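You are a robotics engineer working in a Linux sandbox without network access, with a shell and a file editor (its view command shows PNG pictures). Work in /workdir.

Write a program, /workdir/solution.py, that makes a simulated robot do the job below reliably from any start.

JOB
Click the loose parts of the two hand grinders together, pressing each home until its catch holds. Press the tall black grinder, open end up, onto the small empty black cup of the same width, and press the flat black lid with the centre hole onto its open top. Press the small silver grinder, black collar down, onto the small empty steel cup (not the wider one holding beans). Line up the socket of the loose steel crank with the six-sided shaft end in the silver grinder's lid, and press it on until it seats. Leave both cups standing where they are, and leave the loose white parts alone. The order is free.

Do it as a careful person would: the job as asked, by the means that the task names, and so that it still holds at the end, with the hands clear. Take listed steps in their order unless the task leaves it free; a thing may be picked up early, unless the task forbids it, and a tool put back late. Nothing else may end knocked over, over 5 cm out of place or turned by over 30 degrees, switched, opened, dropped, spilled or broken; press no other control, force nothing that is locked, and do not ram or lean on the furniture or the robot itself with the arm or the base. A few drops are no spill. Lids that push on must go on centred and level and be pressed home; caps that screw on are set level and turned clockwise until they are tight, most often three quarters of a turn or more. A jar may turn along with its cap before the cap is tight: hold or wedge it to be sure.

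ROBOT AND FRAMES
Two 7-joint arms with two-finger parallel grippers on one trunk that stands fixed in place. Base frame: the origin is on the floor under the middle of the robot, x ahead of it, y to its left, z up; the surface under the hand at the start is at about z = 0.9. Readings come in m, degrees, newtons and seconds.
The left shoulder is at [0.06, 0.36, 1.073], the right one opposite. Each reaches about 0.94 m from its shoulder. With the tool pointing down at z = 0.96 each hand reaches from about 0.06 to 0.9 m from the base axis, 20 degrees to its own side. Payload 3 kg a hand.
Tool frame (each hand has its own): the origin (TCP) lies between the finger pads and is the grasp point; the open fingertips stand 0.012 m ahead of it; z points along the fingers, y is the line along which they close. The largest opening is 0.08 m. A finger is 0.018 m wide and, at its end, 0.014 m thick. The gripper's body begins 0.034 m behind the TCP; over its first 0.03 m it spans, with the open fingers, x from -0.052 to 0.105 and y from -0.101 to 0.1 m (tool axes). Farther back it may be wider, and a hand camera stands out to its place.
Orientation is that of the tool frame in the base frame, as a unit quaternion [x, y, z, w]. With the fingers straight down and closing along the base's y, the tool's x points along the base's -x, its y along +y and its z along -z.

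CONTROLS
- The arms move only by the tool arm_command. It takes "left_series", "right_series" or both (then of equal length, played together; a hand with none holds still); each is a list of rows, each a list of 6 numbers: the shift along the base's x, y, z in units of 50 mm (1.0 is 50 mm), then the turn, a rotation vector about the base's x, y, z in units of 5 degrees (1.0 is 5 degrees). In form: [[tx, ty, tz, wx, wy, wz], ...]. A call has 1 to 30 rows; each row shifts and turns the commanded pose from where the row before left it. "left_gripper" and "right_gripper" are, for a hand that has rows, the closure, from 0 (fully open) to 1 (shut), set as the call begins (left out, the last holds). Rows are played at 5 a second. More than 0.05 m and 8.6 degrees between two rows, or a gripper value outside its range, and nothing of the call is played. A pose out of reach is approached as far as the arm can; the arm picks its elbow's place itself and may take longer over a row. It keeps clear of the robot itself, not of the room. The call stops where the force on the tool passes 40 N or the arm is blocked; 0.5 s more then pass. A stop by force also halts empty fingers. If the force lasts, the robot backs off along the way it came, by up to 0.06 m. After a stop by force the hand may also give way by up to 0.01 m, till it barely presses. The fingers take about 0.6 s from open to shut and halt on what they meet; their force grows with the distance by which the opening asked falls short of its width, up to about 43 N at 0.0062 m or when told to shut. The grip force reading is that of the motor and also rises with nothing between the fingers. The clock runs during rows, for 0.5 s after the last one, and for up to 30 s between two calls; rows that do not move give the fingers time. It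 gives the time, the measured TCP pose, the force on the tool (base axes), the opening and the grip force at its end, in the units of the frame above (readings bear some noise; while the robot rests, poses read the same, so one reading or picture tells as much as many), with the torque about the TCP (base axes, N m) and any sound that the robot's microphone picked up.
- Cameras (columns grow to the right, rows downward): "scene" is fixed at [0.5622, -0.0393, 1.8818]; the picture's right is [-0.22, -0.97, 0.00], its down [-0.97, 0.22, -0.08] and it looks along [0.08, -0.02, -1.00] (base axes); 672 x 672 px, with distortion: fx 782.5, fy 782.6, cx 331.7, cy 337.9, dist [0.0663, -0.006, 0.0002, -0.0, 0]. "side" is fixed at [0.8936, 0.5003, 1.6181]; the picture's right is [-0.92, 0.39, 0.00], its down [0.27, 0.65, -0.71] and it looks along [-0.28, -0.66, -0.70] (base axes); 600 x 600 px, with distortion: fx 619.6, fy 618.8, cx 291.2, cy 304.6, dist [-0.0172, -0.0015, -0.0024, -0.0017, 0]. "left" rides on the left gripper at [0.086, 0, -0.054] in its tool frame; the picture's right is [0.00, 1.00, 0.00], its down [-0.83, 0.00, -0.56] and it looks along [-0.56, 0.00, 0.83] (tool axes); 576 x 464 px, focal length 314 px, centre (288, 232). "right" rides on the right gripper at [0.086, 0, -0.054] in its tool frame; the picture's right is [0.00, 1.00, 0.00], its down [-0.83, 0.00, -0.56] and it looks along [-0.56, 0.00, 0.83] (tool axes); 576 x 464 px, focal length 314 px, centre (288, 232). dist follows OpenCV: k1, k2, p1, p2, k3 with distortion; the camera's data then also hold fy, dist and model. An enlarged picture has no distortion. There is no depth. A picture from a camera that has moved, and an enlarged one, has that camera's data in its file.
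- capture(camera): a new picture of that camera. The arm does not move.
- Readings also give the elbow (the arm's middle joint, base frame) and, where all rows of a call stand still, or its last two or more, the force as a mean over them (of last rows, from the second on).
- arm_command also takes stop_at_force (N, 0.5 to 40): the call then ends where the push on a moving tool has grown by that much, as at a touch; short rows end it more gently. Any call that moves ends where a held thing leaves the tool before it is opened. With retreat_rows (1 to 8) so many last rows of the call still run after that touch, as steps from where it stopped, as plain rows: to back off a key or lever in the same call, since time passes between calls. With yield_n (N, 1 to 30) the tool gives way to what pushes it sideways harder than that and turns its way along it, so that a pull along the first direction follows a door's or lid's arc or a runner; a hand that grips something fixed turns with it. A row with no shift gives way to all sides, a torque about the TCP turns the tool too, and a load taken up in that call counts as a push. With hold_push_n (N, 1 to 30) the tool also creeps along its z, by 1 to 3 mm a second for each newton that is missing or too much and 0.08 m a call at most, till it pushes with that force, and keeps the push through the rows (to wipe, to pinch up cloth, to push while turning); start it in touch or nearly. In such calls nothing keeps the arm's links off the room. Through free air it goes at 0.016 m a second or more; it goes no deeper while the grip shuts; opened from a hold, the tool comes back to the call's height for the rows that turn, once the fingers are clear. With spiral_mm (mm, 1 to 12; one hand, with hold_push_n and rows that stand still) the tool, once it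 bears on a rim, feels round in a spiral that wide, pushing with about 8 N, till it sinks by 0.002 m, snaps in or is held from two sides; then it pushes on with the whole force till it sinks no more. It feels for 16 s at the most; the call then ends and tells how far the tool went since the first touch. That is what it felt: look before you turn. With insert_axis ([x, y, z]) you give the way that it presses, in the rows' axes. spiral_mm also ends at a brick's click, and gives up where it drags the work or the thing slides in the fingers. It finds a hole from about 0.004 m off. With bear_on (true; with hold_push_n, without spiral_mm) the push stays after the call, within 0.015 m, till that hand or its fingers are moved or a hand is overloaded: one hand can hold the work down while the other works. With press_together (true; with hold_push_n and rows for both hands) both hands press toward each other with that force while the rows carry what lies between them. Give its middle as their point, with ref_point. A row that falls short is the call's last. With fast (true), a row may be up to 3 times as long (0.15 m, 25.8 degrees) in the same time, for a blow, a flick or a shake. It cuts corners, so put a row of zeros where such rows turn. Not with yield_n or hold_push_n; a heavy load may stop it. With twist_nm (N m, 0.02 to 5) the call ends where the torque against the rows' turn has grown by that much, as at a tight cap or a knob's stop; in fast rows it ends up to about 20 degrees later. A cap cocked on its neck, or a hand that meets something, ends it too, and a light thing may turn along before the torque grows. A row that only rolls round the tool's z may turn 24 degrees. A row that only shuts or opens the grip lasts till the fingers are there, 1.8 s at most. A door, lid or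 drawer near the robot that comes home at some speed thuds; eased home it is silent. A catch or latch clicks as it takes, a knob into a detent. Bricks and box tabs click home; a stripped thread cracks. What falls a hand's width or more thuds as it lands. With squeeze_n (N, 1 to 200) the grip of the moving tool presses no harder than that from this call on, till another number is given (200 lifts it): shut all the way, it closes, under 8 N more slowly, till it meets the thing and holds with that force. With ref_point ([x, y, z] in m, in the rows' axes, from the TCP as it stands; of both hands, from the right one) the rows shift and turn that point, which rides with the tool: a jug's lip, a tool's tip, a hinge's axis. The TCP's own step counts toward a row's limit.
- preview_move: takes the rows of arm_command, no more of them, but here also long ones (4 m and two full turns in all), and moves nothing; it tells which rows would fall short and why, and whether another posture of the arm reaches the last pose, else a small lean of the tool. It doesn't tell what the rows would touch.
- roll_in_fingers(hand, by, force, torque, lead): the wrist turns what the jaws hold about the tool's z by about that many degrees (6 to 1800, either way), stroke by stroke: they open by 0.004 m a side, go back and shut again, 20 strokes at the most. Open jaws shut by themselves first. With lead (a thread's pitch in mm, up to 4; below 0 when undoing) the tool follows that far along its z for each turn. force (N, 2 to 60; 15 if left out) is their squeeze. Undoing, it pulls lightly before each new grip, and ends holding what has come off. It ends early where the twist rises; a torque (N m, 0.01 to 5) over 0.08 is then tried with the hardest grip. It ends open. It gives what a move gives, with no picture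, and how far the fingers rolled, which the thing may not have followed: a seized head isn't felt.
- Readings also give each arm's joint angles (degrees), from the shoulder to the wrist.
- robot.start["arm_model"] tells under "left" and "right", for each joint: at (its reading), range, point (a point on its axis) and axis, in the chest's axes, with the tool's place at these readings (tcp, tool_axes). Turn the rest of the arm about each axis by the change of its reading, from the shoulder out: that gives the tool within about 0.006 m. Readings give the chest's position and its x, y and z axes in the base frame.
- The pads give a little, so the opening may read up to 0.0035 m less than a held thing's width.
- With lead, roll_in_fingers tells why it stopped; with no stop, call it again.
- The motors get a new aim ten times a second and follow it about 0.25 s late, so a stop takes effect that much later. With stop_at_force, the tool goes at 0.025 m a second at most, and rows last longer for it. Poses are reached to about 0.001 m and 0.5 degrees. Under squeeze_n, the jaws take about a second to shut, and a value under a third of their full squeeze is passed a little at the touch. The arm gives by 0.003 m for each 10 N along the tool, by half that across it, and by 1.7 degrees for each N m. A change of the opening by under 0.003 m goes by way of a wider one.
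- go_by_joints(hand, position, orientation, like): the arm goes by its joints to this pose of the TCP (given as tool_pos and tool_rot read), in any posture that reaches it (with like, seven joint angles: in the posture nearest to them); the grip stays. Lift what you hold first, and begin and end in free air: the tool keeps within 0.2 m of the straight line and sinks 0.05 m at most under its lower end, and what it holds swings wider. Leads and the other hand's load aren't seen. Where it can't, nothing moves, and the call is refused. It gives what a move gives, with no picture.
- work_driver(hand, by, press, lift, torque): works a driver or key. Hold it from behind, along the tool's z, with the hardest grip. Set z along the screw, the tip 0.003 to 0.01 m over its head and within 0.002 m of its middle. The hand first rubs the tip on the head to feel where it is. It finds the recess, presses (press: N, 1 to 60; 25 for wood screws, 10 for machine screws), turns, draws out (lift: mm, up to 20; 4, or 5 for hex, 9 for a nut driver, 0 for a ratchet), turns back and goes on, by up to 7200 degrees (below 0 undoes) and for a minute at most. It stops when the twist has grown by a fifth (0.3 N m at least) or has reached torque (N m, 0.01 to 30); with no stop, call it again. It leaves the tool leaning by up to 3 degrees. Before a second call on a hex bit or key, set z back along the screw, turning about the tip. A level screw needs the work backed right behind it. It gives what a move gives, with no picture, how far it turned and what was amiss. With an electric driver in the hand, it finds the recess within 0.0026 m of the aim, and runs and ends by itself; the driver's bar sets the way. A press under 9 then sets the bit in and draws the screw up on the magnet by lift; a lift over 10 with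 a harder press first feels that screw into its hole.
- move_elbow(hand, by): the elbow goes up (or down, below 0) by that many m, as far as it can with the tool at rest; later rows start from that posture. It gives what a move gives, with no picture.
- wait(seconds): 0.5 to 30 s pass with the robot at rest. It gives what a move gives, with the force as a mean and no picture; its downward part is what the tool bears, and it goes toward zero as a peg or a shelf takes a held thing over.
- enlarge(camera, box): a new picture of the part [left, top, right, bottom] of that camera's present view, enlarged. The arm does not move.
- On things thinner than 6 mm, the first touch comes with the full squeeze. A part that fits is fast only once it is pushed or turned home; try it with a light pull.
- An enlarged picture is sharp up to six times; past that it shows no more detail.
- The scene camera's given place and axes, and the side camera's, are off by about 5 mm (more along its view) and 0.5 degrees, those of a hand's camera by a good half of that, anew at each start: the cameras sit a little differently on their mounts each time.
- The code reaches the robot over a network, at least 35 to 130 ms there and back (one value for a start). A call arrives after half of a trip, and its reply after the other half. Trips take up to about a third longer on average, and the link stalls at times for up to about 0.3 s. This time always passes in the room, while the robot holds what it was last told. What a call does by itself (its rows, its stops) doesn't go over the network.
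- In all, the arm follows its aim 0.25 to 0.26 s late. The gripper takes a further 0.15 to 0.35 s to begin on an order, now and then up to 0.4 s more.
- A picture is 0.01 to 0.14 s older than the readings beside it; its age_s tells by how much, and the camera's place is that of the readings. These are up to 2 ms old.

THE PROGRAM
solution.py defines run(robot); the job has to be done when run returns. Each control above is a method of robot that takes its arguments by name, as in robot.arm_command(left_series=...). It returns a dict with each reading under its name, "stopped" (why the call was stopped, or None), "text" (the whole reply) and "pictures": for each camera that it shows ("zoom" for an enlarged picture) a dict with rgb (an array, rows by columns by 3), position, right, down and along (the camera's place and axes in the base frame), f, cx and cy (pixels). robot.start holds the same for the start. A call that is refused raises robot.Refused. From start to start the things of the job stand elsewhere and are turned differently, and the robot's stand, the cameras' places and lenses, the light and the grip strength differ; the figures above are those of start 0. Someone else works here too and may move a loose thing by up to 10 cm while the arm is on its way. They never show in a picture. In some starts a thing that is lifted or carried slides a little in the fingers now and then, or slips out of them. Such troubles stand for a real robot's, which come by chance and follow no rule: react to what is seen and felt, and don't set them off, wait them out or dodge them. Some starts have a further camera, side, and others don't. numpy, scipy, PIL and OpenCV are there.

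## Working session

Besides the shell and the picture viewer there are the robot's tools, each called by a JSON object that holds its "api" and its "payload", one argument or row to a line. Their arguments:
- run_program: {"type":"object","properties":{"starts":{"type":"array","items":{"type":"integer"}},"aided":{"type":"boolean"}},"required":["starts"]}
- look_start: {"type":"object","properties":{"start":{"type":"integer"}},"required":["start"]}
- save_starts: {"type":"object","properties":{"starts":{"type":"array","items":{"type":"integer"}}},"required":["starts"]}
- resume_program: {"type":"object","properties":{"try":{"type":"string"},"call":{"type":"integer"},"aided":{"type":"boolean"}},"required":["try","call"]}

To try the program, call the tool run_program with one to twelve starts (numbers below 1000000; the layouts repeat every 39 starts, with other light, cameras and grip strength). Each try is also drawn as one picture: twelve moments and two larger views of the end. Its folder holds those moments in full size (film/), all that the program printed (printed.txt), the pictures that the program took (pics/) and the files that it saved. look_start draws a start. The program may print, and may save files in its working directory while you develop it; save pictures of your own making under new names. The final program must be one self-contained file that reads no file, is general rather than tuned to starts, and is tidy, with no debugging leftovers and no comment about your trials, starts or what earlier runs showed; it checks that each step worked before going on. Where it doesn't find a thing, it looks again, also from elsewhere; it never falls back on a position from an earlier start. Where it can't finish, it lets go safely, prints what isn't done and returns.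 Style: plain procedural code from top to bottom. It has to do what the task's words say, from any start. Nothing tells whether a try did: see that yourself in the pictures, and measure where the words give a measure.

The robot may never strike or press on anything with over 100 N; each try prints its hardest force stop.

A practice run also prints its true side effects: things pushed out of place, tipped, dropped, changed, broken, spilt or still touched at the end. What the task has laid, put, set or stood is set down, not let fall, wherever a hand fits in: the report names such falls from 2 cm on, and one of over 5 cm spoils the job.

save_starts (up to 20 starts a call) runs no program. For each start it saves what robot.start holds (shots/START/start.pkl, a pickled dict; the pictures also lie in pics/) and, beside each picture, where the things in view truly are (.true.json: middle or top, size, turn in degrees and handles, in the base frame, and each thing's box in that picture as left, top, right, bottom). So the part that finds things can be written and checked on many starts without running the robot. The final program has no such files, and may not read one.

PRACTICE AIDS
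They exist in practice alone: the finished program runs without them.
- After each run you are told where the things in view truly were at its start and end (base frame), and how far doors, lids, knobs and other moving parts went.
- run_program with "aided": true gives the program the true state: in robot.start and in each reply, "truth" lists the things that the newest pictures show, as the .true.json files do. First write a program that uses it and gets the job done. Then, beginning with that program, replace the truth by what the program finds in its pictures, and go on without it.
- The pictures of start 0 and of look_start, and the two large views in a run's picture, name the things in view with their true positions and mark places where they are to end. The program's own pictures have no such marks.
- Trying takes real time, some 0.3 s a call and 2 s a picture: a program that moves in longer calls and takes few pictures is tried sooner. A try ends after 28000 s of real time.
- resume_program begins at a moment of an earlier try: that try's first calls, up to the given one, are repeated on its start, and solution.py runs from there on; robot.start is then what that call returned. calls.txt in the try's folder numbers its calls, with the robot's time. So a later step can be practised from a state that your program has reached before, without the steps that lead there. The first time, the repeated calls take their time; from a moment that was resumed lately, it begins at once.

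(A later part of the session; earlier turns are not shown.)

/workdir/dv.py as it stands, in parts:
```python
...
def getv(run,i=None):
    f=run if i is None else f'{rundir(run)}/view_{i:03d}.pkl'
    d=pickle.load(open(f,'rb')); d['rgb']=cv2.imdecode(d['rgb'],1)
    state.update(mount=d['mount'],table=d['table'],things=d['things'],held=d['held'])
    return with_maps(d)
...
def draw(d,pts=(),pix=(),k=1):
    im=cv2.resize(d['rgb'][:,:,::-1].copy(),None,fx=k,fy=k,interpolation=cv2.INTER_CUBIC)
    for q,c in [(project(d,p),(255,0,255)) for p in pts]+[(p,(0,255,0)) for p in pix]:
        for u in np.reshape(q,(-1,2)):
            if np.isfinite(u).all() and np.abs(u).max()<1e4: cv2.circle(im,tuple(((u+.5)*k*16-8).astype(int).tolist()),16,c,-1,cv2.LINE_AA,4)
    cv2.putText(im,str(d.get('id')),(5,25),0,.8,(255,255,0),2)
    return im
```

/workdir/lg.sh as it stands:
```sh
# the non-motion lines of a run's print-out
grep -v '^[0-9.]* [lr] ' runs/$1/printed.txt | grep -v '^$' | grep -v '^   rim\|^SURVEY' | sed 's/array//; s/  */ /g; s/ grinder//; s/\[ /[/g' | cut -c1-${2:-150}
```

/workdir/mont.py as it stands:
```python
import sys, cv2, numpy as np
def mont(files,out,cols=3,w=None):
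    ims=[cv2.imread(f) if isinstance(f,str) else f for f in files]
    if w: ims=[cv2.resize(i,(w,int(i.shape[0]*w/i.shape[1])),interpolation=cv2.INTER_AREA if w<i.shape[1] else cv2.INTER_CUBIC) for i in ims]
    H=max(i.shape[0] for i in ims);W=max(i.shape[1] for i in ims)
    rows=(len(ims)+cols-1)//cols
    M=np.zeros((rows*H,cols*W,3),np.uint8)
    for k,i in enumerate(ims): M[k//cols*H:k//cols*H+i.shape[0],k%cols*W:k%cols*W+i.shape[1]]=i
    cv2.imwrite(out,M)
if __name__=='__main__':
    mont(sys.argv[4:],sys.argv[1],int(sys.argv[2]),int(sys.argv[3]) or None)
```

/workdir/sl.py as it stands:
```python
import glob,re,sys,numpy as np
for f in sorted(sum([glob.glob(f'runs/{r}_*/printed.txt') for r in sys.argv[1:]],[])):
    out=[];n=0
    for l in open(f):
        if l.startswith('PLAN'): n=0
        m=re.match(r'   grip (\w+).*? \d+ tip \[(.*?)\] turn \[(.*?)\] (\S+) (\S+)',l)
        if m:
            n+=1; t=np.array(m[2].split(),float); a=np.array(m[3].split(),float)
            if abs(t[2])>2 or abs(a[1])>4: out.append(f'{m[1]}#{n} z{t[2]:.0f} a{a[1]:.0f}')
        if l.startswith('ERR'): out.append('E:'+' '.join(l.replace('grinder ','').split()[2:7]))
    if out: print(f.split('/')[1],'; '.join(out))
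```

{"api": "run_program", "payload": {
  "starts": [79,80,81,82,83,52,53,54,55,56,57,58]
}}

```text
start 79: the program ran to its end; ended at 446 s after 218 calls; force stops 0; side effects: none; picture: runs/039_start79/film.png
truly, at the start (base frame, m): tall grinder catch cup middle [0.67, 0.304, 0.926], turned -69.0 degrees; tall coffee grinder middle [0.81, 0.01, 0.973], turned 90.0 degrees; small grinder catch cup middle [0.698, -0.343, 0.926], turned 19.0 degrees; small grinder hex drive middle [0.79, -0.25, 0.998], turned 90.0 degrees; small grinder crank handle middle [0.66, -0.131, 0.902], turned 90.0 degrees; small grinder lid middle [0.79, -0.25, 1.0], turned 90.0 degrees; plunger middle [0.699, 0.455, 1.023], turned 110.0 degrees; small grinder crank knob middle [0.66, -0.08, 0.923], turned to -0.0 degrees (shut 0.0, open 360.0); small coffee grinder middle [0.79, -0.25, 0.961], turned 90.0 degrees; coffee press middle [0.69, 0.48, 0.986], turned 110.0 degrees; tall grinder lid middle [0.77, 0.28, 0.906], turned 90.0 degrees; glass succulent planter middle [0.69, -0.56, 0.942], turned 90.0 degrees
truly, at the end (base frame, m): tall grinder catch cup middle [0.67, 0.305, 0.926], turned -69.0 degrees; tall coffee grinder middle [0.67, 0.305, 1.002], turned 138.0 degrees; small grinder catch cup middle [0.698, -0.342, 0.926], turned 19.0 degrees; small grinder hex drive middle [0.698, -0.342, 1.027], turned 78.0 degrees; tall grinder lid middle [0.67, 0.305, 1.055], turned 113.0 degrees; small grinder lid middle [0.698, -0.342, 1.03], turned 78.0 degrees; plunger middle [0.699, 0.455, 1.023], turned 110.0 degrees; small coffee grinder middle [0.698, -0.342, 0.99], turned 78.0 degrees; small grinder crank handle middle [0.744, -0.327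, 1.037], turned 18.0 degrees; coffee press middle [0.69, 0.48, 0.986], turned 110.0 degrees; small grinder crank knob middle [0.788, -0.312, 1.067], turned to -0.0 degrees (shut 0.0, open 360.0)
truly, parts that move: small grinder crank knob turns from 0 (shut) to 360 (open) degrees: -0 at the start, -0 to -0 on the way, -0 at the end; tall grinder shaft turns from 0 (shut) to 360 (open) degrees: -0 at the start, -0 to -0 on the way, -0 at the end; kitchen scale tare button slides from 0 (shut) to 2 (open) mm: -0 at the start, -0 to -0 on the way, -0 at the end; tall grinder burr spring slides from 0 (shut) to 2 (open) mm: 0 at the start, 0 to 0 on the way, 0 at the end

start 80: the program ran to its end; ended at 755 s after 339 calls; force stops 0; side effects: none; picture: runs/039_start80/film.png
truly, at the start (base frame, m): tall grinder catch cup middle [0.894, 0.157, 0.926], turned -88.0 degrees; tall coffee grinder middle [0.76, 0.06, 0.973], turned 90.0 degrees; small grinder catch cup middle [0.881, -0.245, 0.926], turned -164.0 degrees; small grinder hex drive middle [0.74, -0.2, 0.998], turned 90.0 degrees; small grinder lid middle [0.74, -0.2, 1.0], turned 90.0 degrees; small grinder crank handle middle [0.61, -0.081, 0.902], turned 90.0 degrees; small coffee grinder middle [0.74, -0.2, 0.961], turned 90.0 degrees; small grinder crank knob middle [0.61, -0.03, 0.923], turned to -0.0 degrees (shut 0.0, open 360.0); tall grinder shaft middle [0.76, 0.06, 0.957], turned to -0.0 degrees (shut 0.0, open 360.0); plunger middle [0.649, 0.505, 1.023], turned 110.0 degrees; tall grinder lid middle [0.72, 0.33, 0.906], turned 90.0 degrees; tall grinder ring burr middle [0.76, 0.06, 0.918], turned 90.0 degrees; tall grinder cone burr middle [0.76, 0.06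, 0.918], turned 90.0 degrees; glass succulent planter middle [0.64, -0.51, 0.942], turned 90.0 degrees; coffee press middle [0.64, 0.53, 0.986], turned 110.0 degrees
truly, at the end (base frame, m): tall grinder catch cup middle [0.894, 0.158, 0.926], turned -88.0 degrees; tall coffee grinder middle [0.894, 0.158, 1.002], turned 102.0 degrees; small grinder catch cup middle [0.929, -0.327, 0.926], turned -169.0 degrees; small grinder hex drive middle [0.929, -0.327, 1.027], turned 78.0 degrees; plunger middle [0.649, 0.505, 1.023], turned 110.0 degrees; coffee press middle [0.64, 0.53, 0.986], turned 110.0 degrees; glass succulent planter middle [0.64, -0.51, 0.942], turned 90.0 degrees
truly, parts that move: small grinder crank knob turns from 0 (shut) to 360 (open) degrees: -0 at the start, -0 to 0.2 on the way, -0 at the end; tall grinder shaft turns from 0 (shut) to 360 (open) degrees: -0 at the start, -0 to -0 on the way, -0 at the end; kitchen scale tare button slides from 0 (shut) to 2 (open) mm: -0 at the start, -0 to -0 on the way, -0 at the end; tall grinder burr spring slides from 0 (shut) to 2 (open) mm: 0 at the start, 0 to 0 on the way, 0 at the end

start 81: the program ran to its end; ended at 446 s after 229 calls; force stops 0; side effects: none; picture: runs/039_start81/film.png
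truly, at the start (base frame, m): tall grinder catch cup middle [0.786, 0.103, 0.926], turned 44.0 degrees; tall coffee grinder middle [0.76, 0.01, 0.973], turned 90.0 degrees; small grinder catch cup middle [0.694, -0.333, 0.926], turned 87.0 degrees; small grinder hex drive middle [0.74, -0.25, 0.998], turned 90.0 degrees; small grinder lid middle [0.74, -0.25, 1.0], turned 90.0 degrees; small coffee grinder middle [0.74, -0.25, 0.961], turned 90.0 degrees; tall grinder shaft middle [0.76, 0.01, 0.957], turned to -0.0 degrees (shut 0.0, open 360.0); plunger middle [0.649, 0.455, 1.023], turned 110.0 degrees; tall grinder lid middle [0.72, 0.28, 0.906], turned 90.0 degrees; glass succulent planter middle [0.64, -0.56, 0.942], turned 90.0 degrees; small grinder crank knob middle [0.61, -0.08, 0.923], turned to -0.0 degrees (shut 0.0, open 360.0); small grinder crank handle middle [0.61, -0.131, 0.902], turned 90.0 degrees; coffee press middle [0.64, 0.48, 0.986], turned 110.0 degrees
truly, at the end (base frame, m): tall grinder catch cup middle [0.786, 0.103, 0.926], turned 44.0 degrees; tall coffee grinder middle [0.786, 0.103, 1.002], turned 90.0 degrees; small grinder catch cup middle [0.693, -0.332, 0.926], turned 87.0 degrees; small grinder hex drive middle [0.693, -0.332, 1.027], turned 78.0 degrees; plunger middle [0.649, 0.455, 1.023], turned 110.0 degrees; small grinder lid middle [0.693, -0.332, 1.03], turned 78.0 degrees; coffee press middle [0.64, 0.48, 0.986], turned 110.0 degrees; small coffee grinder middle [0.693, -0.332, 0.99], turned 78.0 degrees; small grinder crank handle middle [0.739, -0.317, 1.037], turned 19.0 degrees; small grinder crank knob middle [0.783, -0.302, 1.067], turned to -0.1 degrees (shut 0.0, open 360.0)
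truly, parts that move: tall grinder shaft turns from 0 (shut) to 360 (open) degrees: -0 at the start, -0 to -0 on the way, -0 at the end; small grinder crank knob turns from 0 (shut) to 360 (open) degrees: -0 at the start, -0.1 to -0 on the way, -0.1 at the end; tall grinder burr spring slides from 0 (shut) to 2 (open) mm: 0 at the start, 0 to 0 on the way, 0 at the end

start 82: the program ran to its end; ended at 698 s after 382 calls; force stops 0; side effects: none; picture: runs/039_start82/film.png
truly, at the start (base frame, m): tall grinder catch cup middle [0.758, 0.186, 0.926], turned 44.0 degrees; tall coffee grinder middle [0.76, 0.01, 0.973], turned 90.0 degrees; small grinder catch cup middle [0.891, -0.283, 0.926], turned -32.0 degrees; small grinder lid middle [0.74, -0.25, 1.0], turned 90.0 degrees; small coffee grinder middle [0.74, -0.25, 0.961], turned 90.0 degrees; small grinder crank handle middle [0.61, -0.131, 0.902], turned 90.0 degrees; plunger middle [0.649, 0.455, 1.023], turned 110.0 degrees; glass succulent planter middle [0.64, -0.56, 0.942], turned 90.0 degrees; small grinder crank knob middle [0.61, -0.08, 0.923], turned to -0.0 degrees (shut 0.0, open 360.0); tall grinder lid middle [0.72, 0.28, 0.906], turned 90.0 degrees; coffee press middle [0.64, 0.48, 0.986], turned 110.0 degrees; tall grinder shaft middle [0.76, 0.01, 0.957], turned to -0.0 degrees (shut 0.0, open 360.0)
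truly, at the end (base frame, m): tall grinder catch cup middle [0.758, 0.186, 0.926], turned 44.0 degrees; tall coffee grinder middle [0.758, 0.186, 1.002], turned 102.0 degrees; small grinder catch cup middle [0.89, -0.283, 0.926], turned -32.0 degrees; small grinder hex drive middle [0.89, -0.283, 1.027], turned 78.0 degrees; plunger middle [0.649, 0.455, 1.023], turned 110.0 degrees; coffee press middle [0.64, 0.48, 0.986], turned 110.0 degrees
truly, parts that move: small grinder crank knob turns from 0 (shut) to 360 (open) degrees: -0 at the start, -0.2 to -0 on the way, -0.2 at the end; tall grinder shaft turns from 0 (shut) to 360 (open) degrees: -0 at the start, -0 to -0 on the way, 0 at the end; kitchen scale tare button slides from 0 (shut) to 2 (open) mm: -0 at the start, -0 to -0 on the way, -0 at the end

start 83: the program ran to its end; ended at 479 s after 225 calls; force stops 0; side effects: none; picture: runs/039_start83/film.png
truly, at the start (base frame, m): tall grinder catch cup middle [0.805, 0.278, 0.926], turned -154.0 degrees; tall coffee grinder middle [0.76, 0.06, 0.973], turned 90.0 degrees; small grinder catch cup middle [0.81, -0.278, 0.926], turned 0.0 degrees; tall grinder shaft middle [0.76, 0.06, 0.957], turned to -0.0 degrees (shut 0.0, open 360.0); small grinder lid middle [0.74, -0.2, 1.0], turned 90.0 degrees; tall grinder ring burr middle [0.76, 0.06, 0.918], turned 90.0 degrees; tall grinder cone burr middle [0.76, 0.06, 0.918], turned 90.0 degrees; plunger middle [0.649, 0.505, 1.023], turned 110.0 degrees; tall grinder lid middle [0.72, 0.33, 0.906], turned 90.0 degrees; small grinder crank knob middle [0.61, -0.03, 0.923], turned to -0.0 degrees (shut 0.0, open 360.0); small grinder crank handle middle [0.61, -0.081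, 0.902], turned 90.0 degrees; small coffee grinder middle [0.74, -0.2, 0.961], turned 90.0 degrees; glass succulent planter middle [0.64, -0.51, 0.942], turned 90.0 degrees; coffee press middle [0.64, 0.53, 0.986], turned 110.0 degrees
truly, at the end (base frame, m): tall grinder catch cup middle [0.805, 0.278, 0.926], turned -154.0 degrees; tall coffee grinder middle [0.805, 0.278, 1.002], turned 138.0 degrees; small grinder catch cup middle [0.81, -0.277, 0.926], turned 0.0 degrees; small grinder hex drive middle [0.81, -0.277, 1.027], turned 90.0 degrees; plunger middle [0.649, 0.505, 1.023], turned 110.0 degrees; coffee press middle [0.64, 0.53, 0.986], turned 110.0 degrees; glass succulent planter middle [0.64, -0.51, 0.942], turned 90.0 degrees
truly, parts that move: tall grinder shaft turns from 0 (shut) to 360 (open) degrees: -0 at the start, -0 to -0 on the way, 0 at the end; small grinder crank knob turns from 0 (shut) to 360 (open) degrees: -0 at the start, -0 to 0.2 on the way, 0.1 at the end; kitchen scale tare button slides from 0 (shut) to 2 (open) mm: -0 at the start, -0 to -0 on the way, -0 at the end; small grinder shaft turns from 0 (shut) to 360 (open) degrees: -0 at the start, -0 to -0 on the way, -0 at the end; tall grinder burr spring slides from 0 (shut) to 2 (open) mm: 0 at the start, 0 to 0 on the way, 0 at the end

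start 52: the program ran to its end; ended at 704 s after 309 calls; force stops 0; side effects: none; picture: runs/039_start52/film.png
truly, at the start (base frame, m): tall grinder catch cup middle [0.834, 0.13, 0.926], turned 164.0 degrees; tall coffee grinder middle [0.71, -0.04, 0.973], turned 90.0 degrees; small grinder catch cup middle [0.688, -0.124, 0.926], turned -6.0 degrees; small grinder hex drive middle [0.69, -0.3, 0.998], turned 90.0 degrees; small grinder lid middle [0.69, -0.3, 1.0], turned 90.0 degrees; small grinder crank handle middle [0.56, -0.181, 0.902], turned 90.0 degrees; small grinder crank knob middle [0.56, -0.13, 0.923], turned to -0.0 degrees (shut 0.0, open 360.0); small coffee grinder middle [0.69, -0.3, 0.961], turned 90.0 degrees; plunger middle [0.599, 0.405, 1.023], turned 110.0 degrees; tall grinder lid middle [0.67, 0.23, 0.906], turned 90.0 degrees; tall grinder shaft middle [0.71, -0.04, 0.957], turned to -0.0 degrees (shut 0.0, open 360.0); coffee press middle [0.59, 0.43, 0.986], turned 110.0 degrees
truly, at the end (base frame, m): tall grinder catch cup middle [0.834, 0.13, 0.926], turned 164.0 degrees; tall coffee grinder middle [0.834, 0.13, 1.002], turned 122.0 degrees; small grinder catch cup middle [0.649, -0.171, 0.926], turned -2.0 degrees; small grinder hex drive middle [0.65, -0.171, 1.027], turned 126.0 degrees; plunger middle [0.599, 0.405, 1.023], turned 110.0 degrees; coffee press middle [0.59, 0.43, 0.986], turned 110.0 degrees; small grinder lid middle [0.65, -0.171, 1.03], turned 126.0 degrees; small coffee grinder middle [0.65, -0.171, 0.99], turned 126.0 degrees; small grinder crank handle middle [0.698, -0.166, 1.037], turned 6.0 degrees
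truly, parts that move: small grinder crank knob turns from 0 (shut) to 360 (open) degrees: -0 at the start, -0 to 0.1 on the way, 0.1 at the end; tall grinder shaft turns from 0 (shut) to 360 (open) degrees: -0 at the start, -0 to -0 on the way, 0 at the end; kitchen scale tare button slides from 0 (shut) to 2 (open) mm: -0 at the start, -0 to -0 on the way, -0 at the end; tall grinder burr spring slides from 0 (shut) to 2 (open) mm: 0 at the start, 0 to 0 on the way, 0 at the end

start 53: the program ran to its end; ended at 565 s after 251 calls; force stops 0; side effects: none; picture: runs/039_start53/film.png
truly, at the start (base frame, m): tall grinder catch cup middle [0.585, -0.051, 0.926], turned -86.0 degrees; tall coffee grinder middle [0.71, -0.04, 0.973], turned 90.0 degrees; small grinder catch cup middle [0.915, -0.173, 0.926], turned 168.0 degrees; small grinder lid middle [0.69, -0.3, 1.0], turned 90.0 degrees; small grinder crank handle middle [0.56, -0.181, 0.902], turned 90.0 degrees; small coffee grinder middle [0.69, -0.3, 0.961], turned 90.0 degrees; small grinder crank knob middle [0.56, -0.13, 0.923], turned to -0.0 degrees (shut 0.0, open 360.0); glass succulent planter middle [0.59, -0.61, 0.942], turned 90.0 degrees
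truly, at the end (base frame, m): tall grinder catch cup middle [0.651, -0.017, 0.926], turned -83.0 degrees; tall coffee grinder middle [0.651, -0.017, 1.002], turned 102.0 degrees; small grinder catch cup middle [0.915, -0.172, 0.926], turned 169.0 degrees; small grinder hex drive middle [0.915, -0.173, 1.027], turned 103.0 degrees; plunger middle [0.599, 0.405, 1.023], turned 110.0 degrees; coffee press middle [0.59, 0.43, 0.986], turned 110.0 degrees
truly, parts that move: small grinder crank knob turns from 0 (shut) to 360 (open) degrees: -0 at the start, -0.4 to -0 on the way, -0.4 at the end; tall grinder shaft turns from 0 (shut) to 360 (open) degrees: -0 at the start, -0 to -0 on the way, -0 at the end; kitchen scale tare button slides from 0 (shut) to 2 (open) mm: -0 at the start, -0 to -0 on the way, -0 at the end; tall grinder burr spring slides from 0 (shut) to 2 (open) mm: 0 at the start, 0 to 0 on the way, 0 at the end

start 54: the program ran to its end; ended at 2219 s after 1169 calls; force stops 1, the hardest at 40 N; side effects: none; picture: runs/039_start54/film.png
truly, at the start (base frame, m): tall grinder catch cup middle [0.856, 0.002, 0.926], turned 98.0 degrees; tall coffee grinder middle [0.76, 0.01, 0.973], turned 90.0 degrees; small grinder catch cup middle [0.629, -0.011, 0.926], turned 89.0 degrees; small grinder hex drive middle [0.74, -0.25, 0.998], turned 90.0 degrees; small grinder lid middle [0.74, -0.25, 1.0], turned 90.0 degrees; small coffee grinder middle [0.74, -0.25, 0.961], turned 90.0 degrees; small grinder crank handle middle [0.61, -0.131, 0.902], turned 90.0 degrees; small grinder crank knob middle [0.61, -0.08, 0.923], turned to -0.0 degrees (shut 0.0, open 360.0); glass succulent planter middle [0.64, -0.56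, 0.942], turned 90.0 degrees; plunger middle [0.649, 0.455, 1.023], turned 110.0 degrees; tall grinder shaft middle [0.76, 0.01, 0.957], turned to -0.0 degrees (shut 0.0, open 360.0); small grinder click washer middle [0.875, -0.142, 0.902], turned 105.0 degrees; tall grinder lid middle [0.72, 0.28, 0.906], turned 90.0 degrees; small grinder adjustment nut middle [0.905, -0.162, 0.903], turned 130.0 degrees
truly, at the end (base frame, m): tall grinder catch cup middle [0.856, 0.002, 0.926], turned 98.0 degrees; tall coffee grinder middle [0.76, 0.01, 0.973], turned 90.0 degrees; small grinder catch cup middle [0.629, -0.011, 0.926], turned 89.0 degrees; small grinder hex drive middle [0.74, -0.25, 0.998], turned 90.0 degrees; small grinder lid middle [0.74, -0.25, 1.0], turned 90.0 degrees; small coffee grinder middle [0.74, -0.25, 0.961], turned 90.0 degrees; small grinder crank handle middle [0.61, -0.131, 0.902], turned 90.0 degrees; small grinder crank knob middle [0.61, -0.08, 0.923], turned to -0.0 degrees (shut 0.0, open 360.0); tall grinder shaft middle [0.76, 0.01, 0.957], turned to -0.0 degrees (shut 0.0, open 360.0); plunger middle [0.649, 0.455, 1.023], turned 110.0 degrees; small grinder click washer middle [0.875, -0.142, 0.902], turned 105.0 degrees; small grinder adjustment nut middle [0.905, -0.162, 0.903], turned 130.0 degrees; small grinder ring burr middle [0.893, -0.096, 0.907], turned -12.0 degrees; small grinder cone burr middle [0.893, -0.096, 0.908], turned 110.0 degrees; coffee press middle [0.64, 0.48, 0.986], turned 110.0 degrees
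truly, parts that move: small grinder crank knob turns from 0 (shut) to 360 (open) degrees: -0 at the start, -0 to -0 on the way, -0 at the end; tall grinder shaft turns from 0 (shut) to 360 (open) degrees: -0 at the start, -0 to -0 on the way, -0 at the end; kitchen scale tare button slides from 0 (shut) to 2 (open) mm: -0 at the start, -0 to -0 on the way, -0 at the end

start 55: the program ran to its end; ended at 893 s after 469 calls; force stops 0; side effects: none; picture: runs/039_start55/film.png
truly, at the start (base frame, m): tall grinder catch cup middle [0.675, 0.196, 0.926], turned 167.0 degrees; tall coffee grinder middle [0.76, 0.01, 0.973], turned 90.0 degrees; small grinder catch cup middle [0.649, -0.296, 0.926], turned -132.0 degrees; small grinder hex drive middle [0.74, -0.25, 0.998], turned 90.0 degrees; small grinder lid middle [0.74, -0.25, 1.0], turned 90.0 degrees; plunger middle [0.649, 0.455, 1.023], turned 110.0 degrees; small grinder crank handle middle [0.61, -0.131, 0.902], turned 90.0 degrees; small coffee grinder middle [0.74, -0.25, 0.961], turned 90.0 degrees; tall grinder lid middle [0.72, 0.28, 0.906], turned 90.0 degrees; small grinder crank knob middle [0.61, -0.08, 0.923], turned to -0.0 degrees (shut 0.0, open 360.0); tall grinder shaft middle [0.76, 0.01, 0.957], turned to -0.0 degrees (shut 0.0, open 360.0); coffee press middle [0.64, 0.48, 0.986], turned 110.0 degrees; tall grinder ring burr middle [0.76, 0.01, 0.918], turned 90.0 degrees; tall grinder cone burr middle [0.76, 0.01, 0.918], turned 90.0 degrees; glass succulent planter middle [0.64, -0.56, 0.942], turned 90.0 degrees
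truly, at the end (base frame, m): tall grinder catch cup middle [0.675, 0.196, 0.926], turned 167.0 degrees; tall coffee grinder middle [0.675, 0.196, 1.002], turned 95.0 degrees; small grinder catch cup middle [0.668, -0.213, 0.926], turned -129.0 degrees; small grinder hex drive middle [0.668, -0.213, 1.027], turned 90.0 degrees; plunger middle [0.649, 0.455, 1.023], turned 110.0 degrees; tall grinder lid middle [0.675, 0.196, 1.055], turned 30.0 degrees; small grinder lid middle [0.668, -0.213, 1.03], turned 90.0 degrees; coffee press middle [0.64, 0.48, 0.986], turned 110.0 degrees; small coffee grinder middle [0.668, -0.213, 0.99], turned 90.0 degrees; small grinder crank handle middle [0.711, -0.189, 1.037], turned 29.0 degrees
truly, parts that move: small grinder crank knob turns from 0 (shut) to 360 (open) degrees: -0 at the start, -0 to 0.1 on the way, 0.1 at the end; tall grinder shaft turns from 0 (shut) to 360 (open) degrees: -0 at the start, -0 to -0 on the way, -0 at the end; kitchen scale tare button slides from 0 (shut) to 2 (open) mm: -0 at the start, -0 to -0 on the way, -0 at the end; tall grinder burr spring slides from 0 (shut) to 2 (open) mm: 0 at the start, 0 to 0 on the way, 0 at the end

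start 56: the program ran to its end; ended at 1168 s after 530 calls; force stops 0; side effects: tall grinder cup tipped; tall grinder cup was pushed out of place; picture: runs/039_start56/film.png
truly, at the start (base frame, m): tall grinder catch cup middle [0.623, 0.227, 0.926], turned 146.0 degrees; tall coffee grinder middle [0.76, 0.01, 0.973], turned 90.0 degrees; small grinder catch cup middle [0.762, -0.056, 0.926], turned -101.0 degrees; small grinder hex drive middle [0.74, -0.25, 0.998], turned 90.0 degrees; plunger middle [0.649, 0.455, 1.023], turned 110.0 degrees; small grinder lid middle [0.74, -0.25, 1.0], turned 90.0 degrees; tall grinder lid middle [0.72, 0.28, 0.906], turned 90.0 degrees; small grinder crank handle middle [0.61, -0.131, 0.902], turned 90.0 degrees; small grinder crank knob middle [0.61, -0.08, 0.923], turned to -0.0 degrees (shut 0.0, open 360.0); tall grinder shaft middle [0.76, 0.01, 0.957], turned to -0.0 degrees (shut 0.0, open 360.0); small coffee grinder middle [0.74, -0.25, 0.961], turned 90.0 degrees; coffee press middle [0.64, 0.48, 0.986], turned 110.0 degrees; tall grinder ring burr middle [0.76, 0.01, 0.918], turned 90.0 degrees; tall grinder cone burr middle [0.76, 0.01, 0.918], turned 90.0 degrees
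truly, at the end (base frame, m): tall grinder catch cup middle [0.601, 0.171, 0.923], turned 61.0 degrees; tall coffee grinder middle [0.668, 0.135, 0.923], turned 61.0 degrees; small grinder catch cup middle [0.762, -0.057, 0.926], turned -101.0 degrees; small grinder hex drive middle [0.762, -0.056, 1.027], turned 162.0 degrees; plunger middle [0.649, 0.455, 1.023], turned 110.0 degrees; coffee press middle [0.64, 0.48, 0.986], turned 110.0 degrees
truly, parts that move: small grinder crank knob turns from 0 (shut) to 360 (open) degrees: -0 at the start, -0 to 0.1 on the way, 0.1 at the end; tall grinder shaft turns from 0 (shut) to 360 (open) degrees: -0 at the start, -0 to -0 on the way, -0 at the end; kitchen scale tare button slides from 0 (shut) to 2 (open) mm: -0 at the start, -0 to -0 on the way, -0 at the end; tall grinder burr spring slides from 0 (shut) to 2 (open) mm: 0 at the start, 0 to 0 on the way, 0 at the end

start 57: the program ran to its end; ended at 534 s after 278 calls; force stops 0; side effects: none; picture: runs/039_start57/film.png
truly, at the start (base frame, m): tall grinder catch cup middle [0.57, 0.106, 0.926], turned 166.0 degrees; tall coffee grinder middle [0.71, 0.01, 0.973], turned 90.0 degrees; small grinder catch cup middle [0.617, -0.219, 0.926], turned 81.0 degrees; small grinder hex drive middle [0.69, -0.25, 0.998], turned 90.0 degrees; small grinder lid middle [0.69, -0.25, 1.0], turned 90.0 degrees; small coffee grinder middle [0.69, -0.25, 0.961], turned 90.0 degrees; small grinder crank handle middle [0.56, -0.131, 0.902], turned 90.0 degrees; plunger middle [0.599, 0.455, 1.023], turned 110.0 degrees; small grinder crank knob middle [0.56, -0.08, 0.923], turned to -0.0 degrees (shut 0.0, open 360.0); tall grinder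 lid middle [0.67, 0.28, 0.906], turned 90.0 degrees; glass succulent planter middle [0.59, -0.56, 0.942], turned 90.0 degrees; tall grinder shaft middle [0.71, 0.01, 0.957], turned to -0.0 degrees (shut 0.0, open 360.0); coffee press middle [0.59, 0.48, 0.986], turned 110.0 degrees; tall grinder ring burr middle [0.71, 0.01, 0.918], turned 90.0 degrees; tall grinder cone burr middle [0.71, 0.01, 0.918], turned 90.0 degrees; small grinder click washer middle [0.825, -0.142, 0.902], turned 105.0 degrees
truly, at the end (base frame, m): tall grinder catch cup middle [0.569, 0.105, 0.926], turned 166.0 degrees; tall coffee grinder middle [0.569, 0.105, 1.002], turned 90.0 degrees; small grinder catch cup middle [0.617, -0.219, 0.926], turned 81.0 degrees; small grinder hex drive middle [0.618, -0.219, 1.027], turned 80.0 degrees; plunger middle [0.599, 0.455, 1.023], turned 110.0 degrees; small grinder lid middle [0.618, -0.219, 1.03], turned 90.0 degrees; coffee press middle [0.59, 0.48, 0.986], turned 110.0 degrees; tall grinder lid middle [0.569, 0.105, 1.054], turned 162.0 degrees; small coffee grinder middle [0.617, -0.219, 0.99], turned 90.0 degrees; small grinder crank handle middle [0.662, -0.199, 1.037], turned 24.0 degrees; tall grinder shaft middle [0.569, 0.105, 0.987], turned to -0.0 degrees (shut 0.0, open 360.0); small grinder crank knob middle [0.705, -0.181, 1.067], turned to -0.2 degrees (shut 0.0, open 360.0); glass succulent planter middle [0.59, -0.56, 0.942], turned 90.0 degrees
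truly, parts that move: small grinder crank knob turns from 0 (shut) to 360 (open) degrees: -0 at the start, -0.2 to -0 on the way, -0.2 at the end; tall grinder shaft turns from 0 (shut) to 360 (open) degrees: -0 at the start, -0 to -0 on the way, -0 at the end; kitchen scale tare button slides from 0 (shut) to 2 (open) mm: -0 at the start, -0 to -0 on the way, -0 at the end; tall grinder burr spring slides from 0 (shut) to 2 (open) mm: 0 at the start, 0 to 0 on the way, 0 at the end

start 58: the program ran to its end; ended at 516 s after 249 calls; force stops 0; side effects: none; picture: runs/039_start58/film.png
truly, at the start (base frame, m): tall grinder catch cup middle [0.641, 0.172, 0.926], turned -112.0 degrees; tall coffee grinder middle [0.76, -0.04, 0.973], turned 90.0 degrees; small grinder catch cup middle [0.637, -0.391, 0.926], turned -179.0 degrees; small grinder hex drive middle [0.74, -0.3, 0.998], turned 90.0 degrees; plunger middle [0.649, 0.405, 1.023], turned 110.0 degrees; tall grinder lid middle [0.72, 0.23, 0.906], turned 90.0 degrees; coffee press middle [0.64, 0.43, 0.986], turned 110.0 degrees; tall grinder shaft middle [0.76, -0.04, 0.957], turned to -0.0 degrees (shut 0.0, open 360.0); small grinder lid middle [0.74, -0.3, 1.0], turned 90.0 degrees; small coffee grinder middle [0.74, -0.3, 0.961], turned 90.0 degrees; small grinder crank knob middle [0.61, -0.13, 0.923], turned to -0.0 degrees (shut 0.0, open 360.0); glass succulent planter middle [0.64, -0.61, 0.942], turned 90.0 degrees; small grinder crank handle middle [0.61, -0.181, 0.902], turned 90.0 degrees; kitchen scale middle [0.94, 0.31, 0.909], turned 90.0 degrees
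truly, at the end (base frame, m): tall grinder catch cup middle [0.64, 0.172, 0.926], turned -112.0 degrees; tall coffee grinder middle [0.64, 0.172, 1.002], turned 114.0 degrees; small grinder catch cup middle [0.637, -0.39, 0.926], turned -179.0 degrees; small grinder hex drive middle [0.637, -0.39, 1.027], turned 90.0 degrees; small grinder lid middle [0.637, -0.39, 1.03], turned 90.0 degrees; plunger middle [0.649, 0.405, 1.023], turned 110.0 degrees; small grinder crank handle middle [0.679, -0.415, 1.037], turned -31.0 degrees; small coffee grinder middle [0.637, -0.39, 0.99], turned 90.0 degrees; tall grinder lid middle [0.64, 0.172, 1.055], turned 114.0 degrees; small grinder crank knob middle [0.719, -0.438, 1.067], turned to 0.0 degrees (shut 0.0, open 360.0); coffee press middle [0.64, 0.43, 0.986], turned 110.0 degrees
truly, parts that move: tall grinder shaft turns from 0 (shut) to 360 (open) degrees: -0 at the start, -0 to -0 on the way, 0 at the end; small grinder crank knob turns from 0 (shut) to 360 (open) degrees: -0 at the start, -0 to -0 on the way, 0 at the end; kitchen scale tare button slides from 0 (shut) to 2 (open) mm: -0 at the start, -0 to -0 on the way, -0 at the end
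```

```bash
cd /workdir; python3 sl.py 039 | cut -c1-600; sh lg.sh 039_start54 120 | head -24; grep -n 'stopped in\|force on the tool passed' runs/039_start54/printed.txt | cut -c1-330 | head -3
```

```text
039_start52 black#2 z-21 a-3; black#3 z-23 a1; E:black cannot be brought to; E:steel cup is not where
039_start53 E:black cup is not where
039_start54 E:steel cup is not where; E:viewpoint is in reach; E:silver is not where it; E:steel cup is not where; E:black cup is not where; E:silver does not look as; E:left hand did not reach; E:black cup is not where; E:black cup does not look; E:silver is not where it; E:black does not look as; E:black cup does not look; E:viewpoint is in reach; E:black cup does not look; E:left hand was stopped on; E:steel cup is not where; E:black cup does not look; E:viewpoint is in reach; E:black cup does not look; E:black cup does not look
039_start55 E:steel cup is not where; black#2 z-21 a-10; black#3 z-20 a-11; crank#2 z0 a8; crank#8 z-0 a-4; E:crank did not go home
039_start56 E:black cup is not where; E:fingers met something on their; E:jaws did not close on; E:crank did not go home
039_start57 crank#2 z-0 a6; crank#3 z-0 a-5; crank#4 z0 a-5
039_start80 E:steel cup is not where; crank#2 z-4 a11; E:crank cannot be brought to
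039_start81 crank#2 z-0 a4
039_start82 lid#3 z-3 a-0; crank#2 z-0 a5
 found black cup [0.856 0.002 0.952] 0.4 0.11
 found steel cup [0.63 -0.012 0.952] 0.46 0.57
 found lid [0.72 0.278 0.913] 0.49 0.67
 found silver [0.74 -0.248 1.006] 0.48 1.34
 found black [0.76 0.01 1.022] 0.45 0.11
 cal right steel cup [629.2 -10.89 951.71 23.3 1.2 -0.24 -3.34 -4.45 1.17 -1.28] 0.332
 lying crank 18 [610.63 -177.52 914.9 ] (np.float64(90.2), [-0.2, 0.0, 1.0]) 0.63 [0.63 0.62 0.62 0.27 0.27 0.27 0.27]
PLAN black left 35 24 71 None
ERR the steel cup is not where it was seen
 found black cup [0.856 0.002 0.952] 0.38 0.12
 found steel cup [0.4 -0.72 0.952] 0.0 0.0
 found lid [0.72 0.28 0.913] 0.5 0.66
 found silver [0.742 -0.252 1.006] 0.41 1.16
 found black [0.762 0.01 1.022] 0.44 0.12
ERR no viewpoint is in reach
 found black cup [0.858 0.002 0.952] 0.37 0.12
 found steel cup [0.628 -0.01 0.952] 0.31 0.73
 found lid [0.72 0.28 0.913] 0.49 0.65
 found silver [0.742 -0.252 1.006] 0.41 1.15
 found black [0.762 0.01 1.022] 0.4 0.11
 lying crank 42 [610.38 -177.56 917.18] (np.float64(90.0), [-0.2, 0.0, 1.0]) 0.73 [0.71 0.71 0.69 0.32 0.32 0.31 0.31]
PLAN silver right 30 17 1308 (([0.68, 0.14]), None)
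ERR the silver is not where it was seen
 found black cup [0.856 0.002 0.952] 0.36 0.1
847:1572.0 l 0.7865 0.493 1.0485 [-76.8  -0.2 -15.3] F 0.7 -0.1 0.2 T 0.0 0.0 -0.05 g 0.0801 e [ 0.8  0.2 20.6]  stopped in row 22 (left hand): the force on the tool passed its limit at 40 N (the readings are from after the stop); the commanded pose is now the measured one ['stops so far: 1, the hardest at 40 N']
848:ERR the left hand was stopped on its way: stopped in row 22 (left hand): the force on the tool passed its limit at 40 N (the readings are from after the stop); the commanded pose is now the measured one
```

```bash
cd /workdir; sh lg.sh 039_start56 110 | grep -v found | head -60
```

```text
 cal right silver [739.98 -250.07 1005.99 23.13 -0.36 -1.63 0.69 6.71 0.45 -2.2 ] 0.296
 lying crank 18 [610.44 -178.06 914.9 ] (np.float64(90.1), [-0.2, 0.0, 1.0]) 0.63 [0.63 0.62 0.61 0.3 0.27 0.2
PLAN lid left -25 37 116 (([0.66, 0.1 ]), None)
ERR the black cup is not where it was seen
 lying crank 37 [610.3 -178.07 915.23] (np.float64(90.1), [-0.2, 0.0, 1.0]) 0.59 [0.59 0.58 0.58 0.32 0.32 0.2
PLAN black left 15 7 77 None
 cal left black cup [572.61 161.85 951.76 23.62 2.73 1.5 -4.91 -5.21 0.95 2.69] 0.36
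 top black cup [572.37 161.89 952.24 23.53] 0.17
 top black [760.12 9.95 1022.16 23.61] 0.047
 again black 50 [-0.05 -0.59 0. ] 0.0 0.6 0.4
 grip black 51 tip [0.02 -0.02 -0.32] turn [0.2 0.5 0. ] 0.6 0.55 []
 grip black 52 tip [0.23 0.19 -0.9 ] turn [0.1 0.5 -0. ] 0.71 0.66 []
 again black cup 53 [-0.54 0.35 0. ] 0.0 0.42 0.23
FEEL black [-0. -0. 0.] [-0.3 -0. 1.5]
PRESS 12 [571.9 161.8 1026.6] 1
LEFT black [-0.1 -0.5 0.5]
DONE black
PLAN lid left -20 52 68 None
 top black [571.82 161.84 1052.29 23.54] 0.149
 top lid [719.91 279.95 912.77 23.16] 0.268
 again lid 58 [-0.01 0.44 0. ] 0.0 0.72 0.38
ERR the fingers met something on their way to the lid
 lying crank 69 [610.28 -177.86 915.22] (np.float64(90.0), [-0.2, 0.0, 1.0]) 0.6 [0.6 0.6 0.59 0.55 0.32 0.31 
PLAN lid left -20 48 65 None
 top black [571.58 161.85 1052.11 23.58] 0.118
 top lid [719.89 279.88 913.04 23.12] 0.225
 again lid 75 [-0.19 0.48 0. ] 0.0 0.74 0.29
ERR the jaws did not close on the lid
 lying crank 86 [610.06 -177.71 915.34] (np.float64(90.1), [-0.2, 0.0, 1.0]) 0.55 [0.55 0.55 0.54 0.3 0.29 0.2
PLAN lid left -20 48 68 None
 top black [568.83 160.16 1051.9 23.61] 0.193
 top lid [738.68 278.26 912.67 23.17] 0.161
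 again lid 92 [-0.03 0.14 0. ] 0.0 0.73 0.63
 grip lid 93 tip [-0.23 -0.26 -0.2 ] turn [0. 0. -0.] 0.66 0.29 []
 grip lid 94 tip [0.23 -0.01 -0.12] turn [-0. -0.6 -0. ] 0.67 0.65 []
 again black 95 [-0.13 -0.06 0. ] 0.0 0.31 0.26
FEEL lid [-0. -0. 0.] [-0.1 -0.5 3.7]
FEEL lid [0.1 0.2 0. ] [0.9 0.1 3.6]
FEEL lid [-0.1 0.3 0. ] [-0.2 -0.9 3.6]
FEEL lid [-0.1 0.3 0. ] [-0.4 0.4 0.1]
PRESS 8 [567.8 160.9 1067.5] 1
LEFT lid [0.1 0.2 -1. ]
PRESS 12 [566.3 161.3 1075.1] 1
HOME lid [0.3 -0.1 -0.9] True
DONE lid
PLAN silver right 15 8 21 None
 top steel cup [762.1 -55.85 951.91 23.28] 0.143
 top silver [740.11 -250.02 1005.68 23.13] 0.09
 again silver 100 [0.56 -0.48 0. ] 0.0 0.69 0.45
 grip silver 101 tip [0.43 0.15 -0.09] turn [0.1 0.1 0.1] 0.61 0.43 []
 grip silver 102 tip [0.6 0.13 -1.63] turn [0.1 0.9 0. ] 0.64 0.58 []
 grip silver 103 tip [0.58 0.18 -1.65] turn [0. 0.9 0. ] 0.6 0.55 []
 again steel cup 104 [-0.16 -0.01 0. ] 0.0 0.41 0.34
FEEL silver [-0. -0. 0.] [0.5 -0.1 -0.4]
PRESS 12 [762.3 -56.2 1009.5] 1
LEFT silver [0.5 -0.4 -0.4]
DONE silver
PLAN crank right 20 12 12 None
 top silver [762.13 -56.32 1036.03 23.05] 0.114
 shaft -16.1 0.62 []
```

```bash
cd /workdir; awk '/^PLAN/{q=1} q' runs/039_start54/printed.txt | head -12 | sed "s/ F .* g / g /; s/  */ /g" | cut -c1-130; python3 - <<'EOF'
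from dv import *
ims=[draw(getv('039_start54',i)) for i in (1,2,7,11,20,21,22,23)]
mont([cv2.resize(i,(400,322)) for i in ims],'v/a.png',4)
EOF
```

```text
PLAN black grinder left 35 24 71 None
129.9 r 0.6114 -0.046 1.002 [173. -0.7 41.9] g 0.0798 e [ 231.4 314. -248. ] ['right hand out of reach, approached as far as the a
131.0 r 0.6101 -0.047 1.0031 [173. -0.7 41.9] g 0.0798 e [ 230.1 313. -246.9] ['right hand out of reach, approached as far as the 
132.4 l 0.3815 0.3597 1.2482 [ 0.1 0.1 -0. ] g 0.0801 e [ 0.9 -0.2 -1.1] {'squeeze_n': 200, 'left_gripper': 0.0} 
135.6 l 0.545 0.1321 1.1448 [43.2 -0.1 0.1] g 0.0801 e [-91.1 126.7 59.7] ['left hand out of reach, approached as far as the arm c
136.7 l 0.5448 0.1318 1.145 [43.2 -0.2 0.1] g 0.0801 e [-91.3 126.4 59.9] ['left hand out of reach, approached as far as the arm c
 rim 20 lost
138.3 l 0.5448 0.1318 1.1449 [43.1 -0.2 0.2] g 0.0801 e [-94.2 137.7 137.9] ['left hand out of reach, approached as far as the arm
139.3 l 0.5448 0.1318 1.1449 [43.1 -0.2 0.1] g 0.0801 e [-94.2 137.7 137.9] ['left hand out of reach, approached as far as the arm
 rim 21 lost
ERR the steel cup is not where it was seen
141.5 l 0.5449 0.1307 1.1907 [43.1 -0.2 0.1] g 0.0801 e [ 0.1 -1.1 0.7] 
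```

View /workdir/v/a.png

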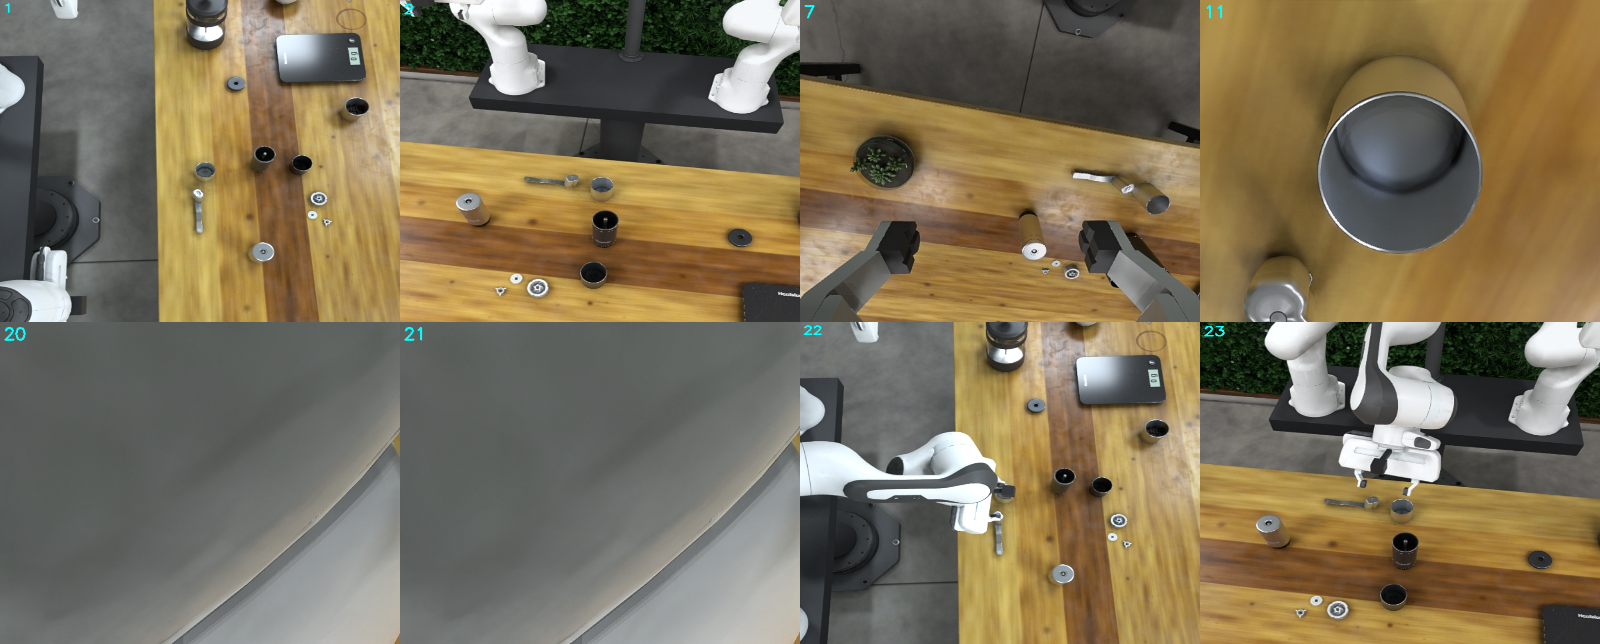

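```bash
cd /workdir; grep '^[0-9.]* r ' runs/039_start54/printed.txt | sed -n '12,26p' | sed "s/ F .* g / g /; s/  */ /g" | cut -c1-260; grep -c 'out of reach' runs/03[24579]_*/printed.txt | grep -v ':0'
```

```text
83.4 r 0.6657 -0.0512 1.09 [131.3 -0.3 0. ] g 0.0798 e [-0.7 2. -1.7] 
88.2 r 0.6082 -0.0241 1.0011 [211. 0. 45.] g 0.0798 e [-0.5 0.9 -1.5] 
89.7 r 0.6084 -0.0243 1.0011 [211. 0. 45.] g 0.0798 e [-36.5 -21.4 -84.4] ['right hand out of reach, approached as far as the arm can: row 2 (row 2: joint 3 at its end (1 is at the shoulder); short by 0.013 m and 7.0 degrees)']
90.8 r 0.6084 -0.0243 1.0011 [211. 0. 45.] g 0.0798 e [-36.5 -21.4 -84.4] ['right hand out of reach, approached as far as the arm can: row 2 (row 2: joint 3 at its end (1 is at the shoulder); short by 0.01 m and 6.0 degrees)']
92.6 r 0.6077 -0.0238 1.0088 [210.7 0.1 45.2] g 0.0798 e [-37.7 101. -0.8] ['right hand out of reach, approached as far as the arm can: row 1 (row 1: joint 3 at its end (1 is at the shoulder); short by 0.021 m and 0.0 degrees)']
93.8 r 0.6088 -0.0246 0.9885 [210.7 0.1 45.2] g 0.0798 e [-36.6 100.2 -0.6] 
97.1 r 0.6138 -0.0425 1.0297 [177.5 -0.1 42.8] g 0.0798 e [-31.6 82.3 -0.3] ['right hand out of reach, approached as far as the arm can: row 7 (row 7: joint 5, 6 at its end (1 is at the shoulder); short by 0.002 m and 3.0 degree']
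98.5 r 0.6149 -0.0423 0.9894 [177.5 -0.1 42.8] g 0.0798 e [-30.5 82.5 0.3] 
99.8 r 0.6136 -0.0435 1.0003 [173.9 -0.1 41.9] g 0.0798 e [11.9 86.7 4.1] ['right hand out of reach, approached as far as the arm can: row 2 (row 2: joint 5, 6 at its end (1 is at the shoulder); short by 0.002 m and 4.0 degree']
100.8 r 0.6125 -0.0442 1.0005 [173.4 -0.2 42. ] g 0.0798 e [10.8 86. 4.3] ['right hand out of reach, approached as far as the arm can: row 2 (row 2: joint 5, 6 at its end (1 is at the shoulder); short by 0.004 m and 7.0 degree']
129.9 r 0.6114 -0.046 1.002 [173. -0.7 41.9] g 0.0798 e [ 231.4 314. -248. ] ['right hand out of reach, approached as far as the arm can: row 2 (row 2: joint 5, 6 at its end (1 is at the shoulder); short by 0.018 m and 7.0 degree']
131.0 r 0.6101 -0.047 1.0031 [173. -0.7 41.9] g 0.0798 e [ 230.1 313. -246.9] ['right hand out of reach, approached as far as the arm can: row 2 (row 2: joint 5, 6 at its end (1 is at the shoulder); short by 0.018 m and 7.0 degree']
142.3 r 0.6105 -0.0473 1.0051 [173. -0.7 41.9] g 0.0798 e [ 0.2 -0.2 -184.9] ['right hand out of reach, approached as far as the arm can: row 1 (row 1: joint 5, 6 at its end (1 is at the shoulder); short by 0.015 m and 0.0 degree']
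146.6 r 0.6093 -0.0484 1.0058 [172.4 -0.7 42.4] g 0.0798 e [ 229.3 311.6 -244.2] ['right hand out of reach, approached as far as the arm can: row 2 (row 2: joint 5, 6 at its end (1 is at the shoulder); short by 0.015 m and 7.0 degree']
147.6 r 0.6079 -0.049 1.0065 [172. -1.1 42.3] g 0.0798 e [ 227.9 311. -243.5] ['right hand out of reach, approached as far as the arm can: row 2 (row 2: joint 5, 6 at its end (1 is at the shoulder); short by 0.018 m and 7.0 degree']
runs/034_start15/printed.txt:2
runs/037_start49/printed.txt:2
runs/039_start54/printed.txt:660
```

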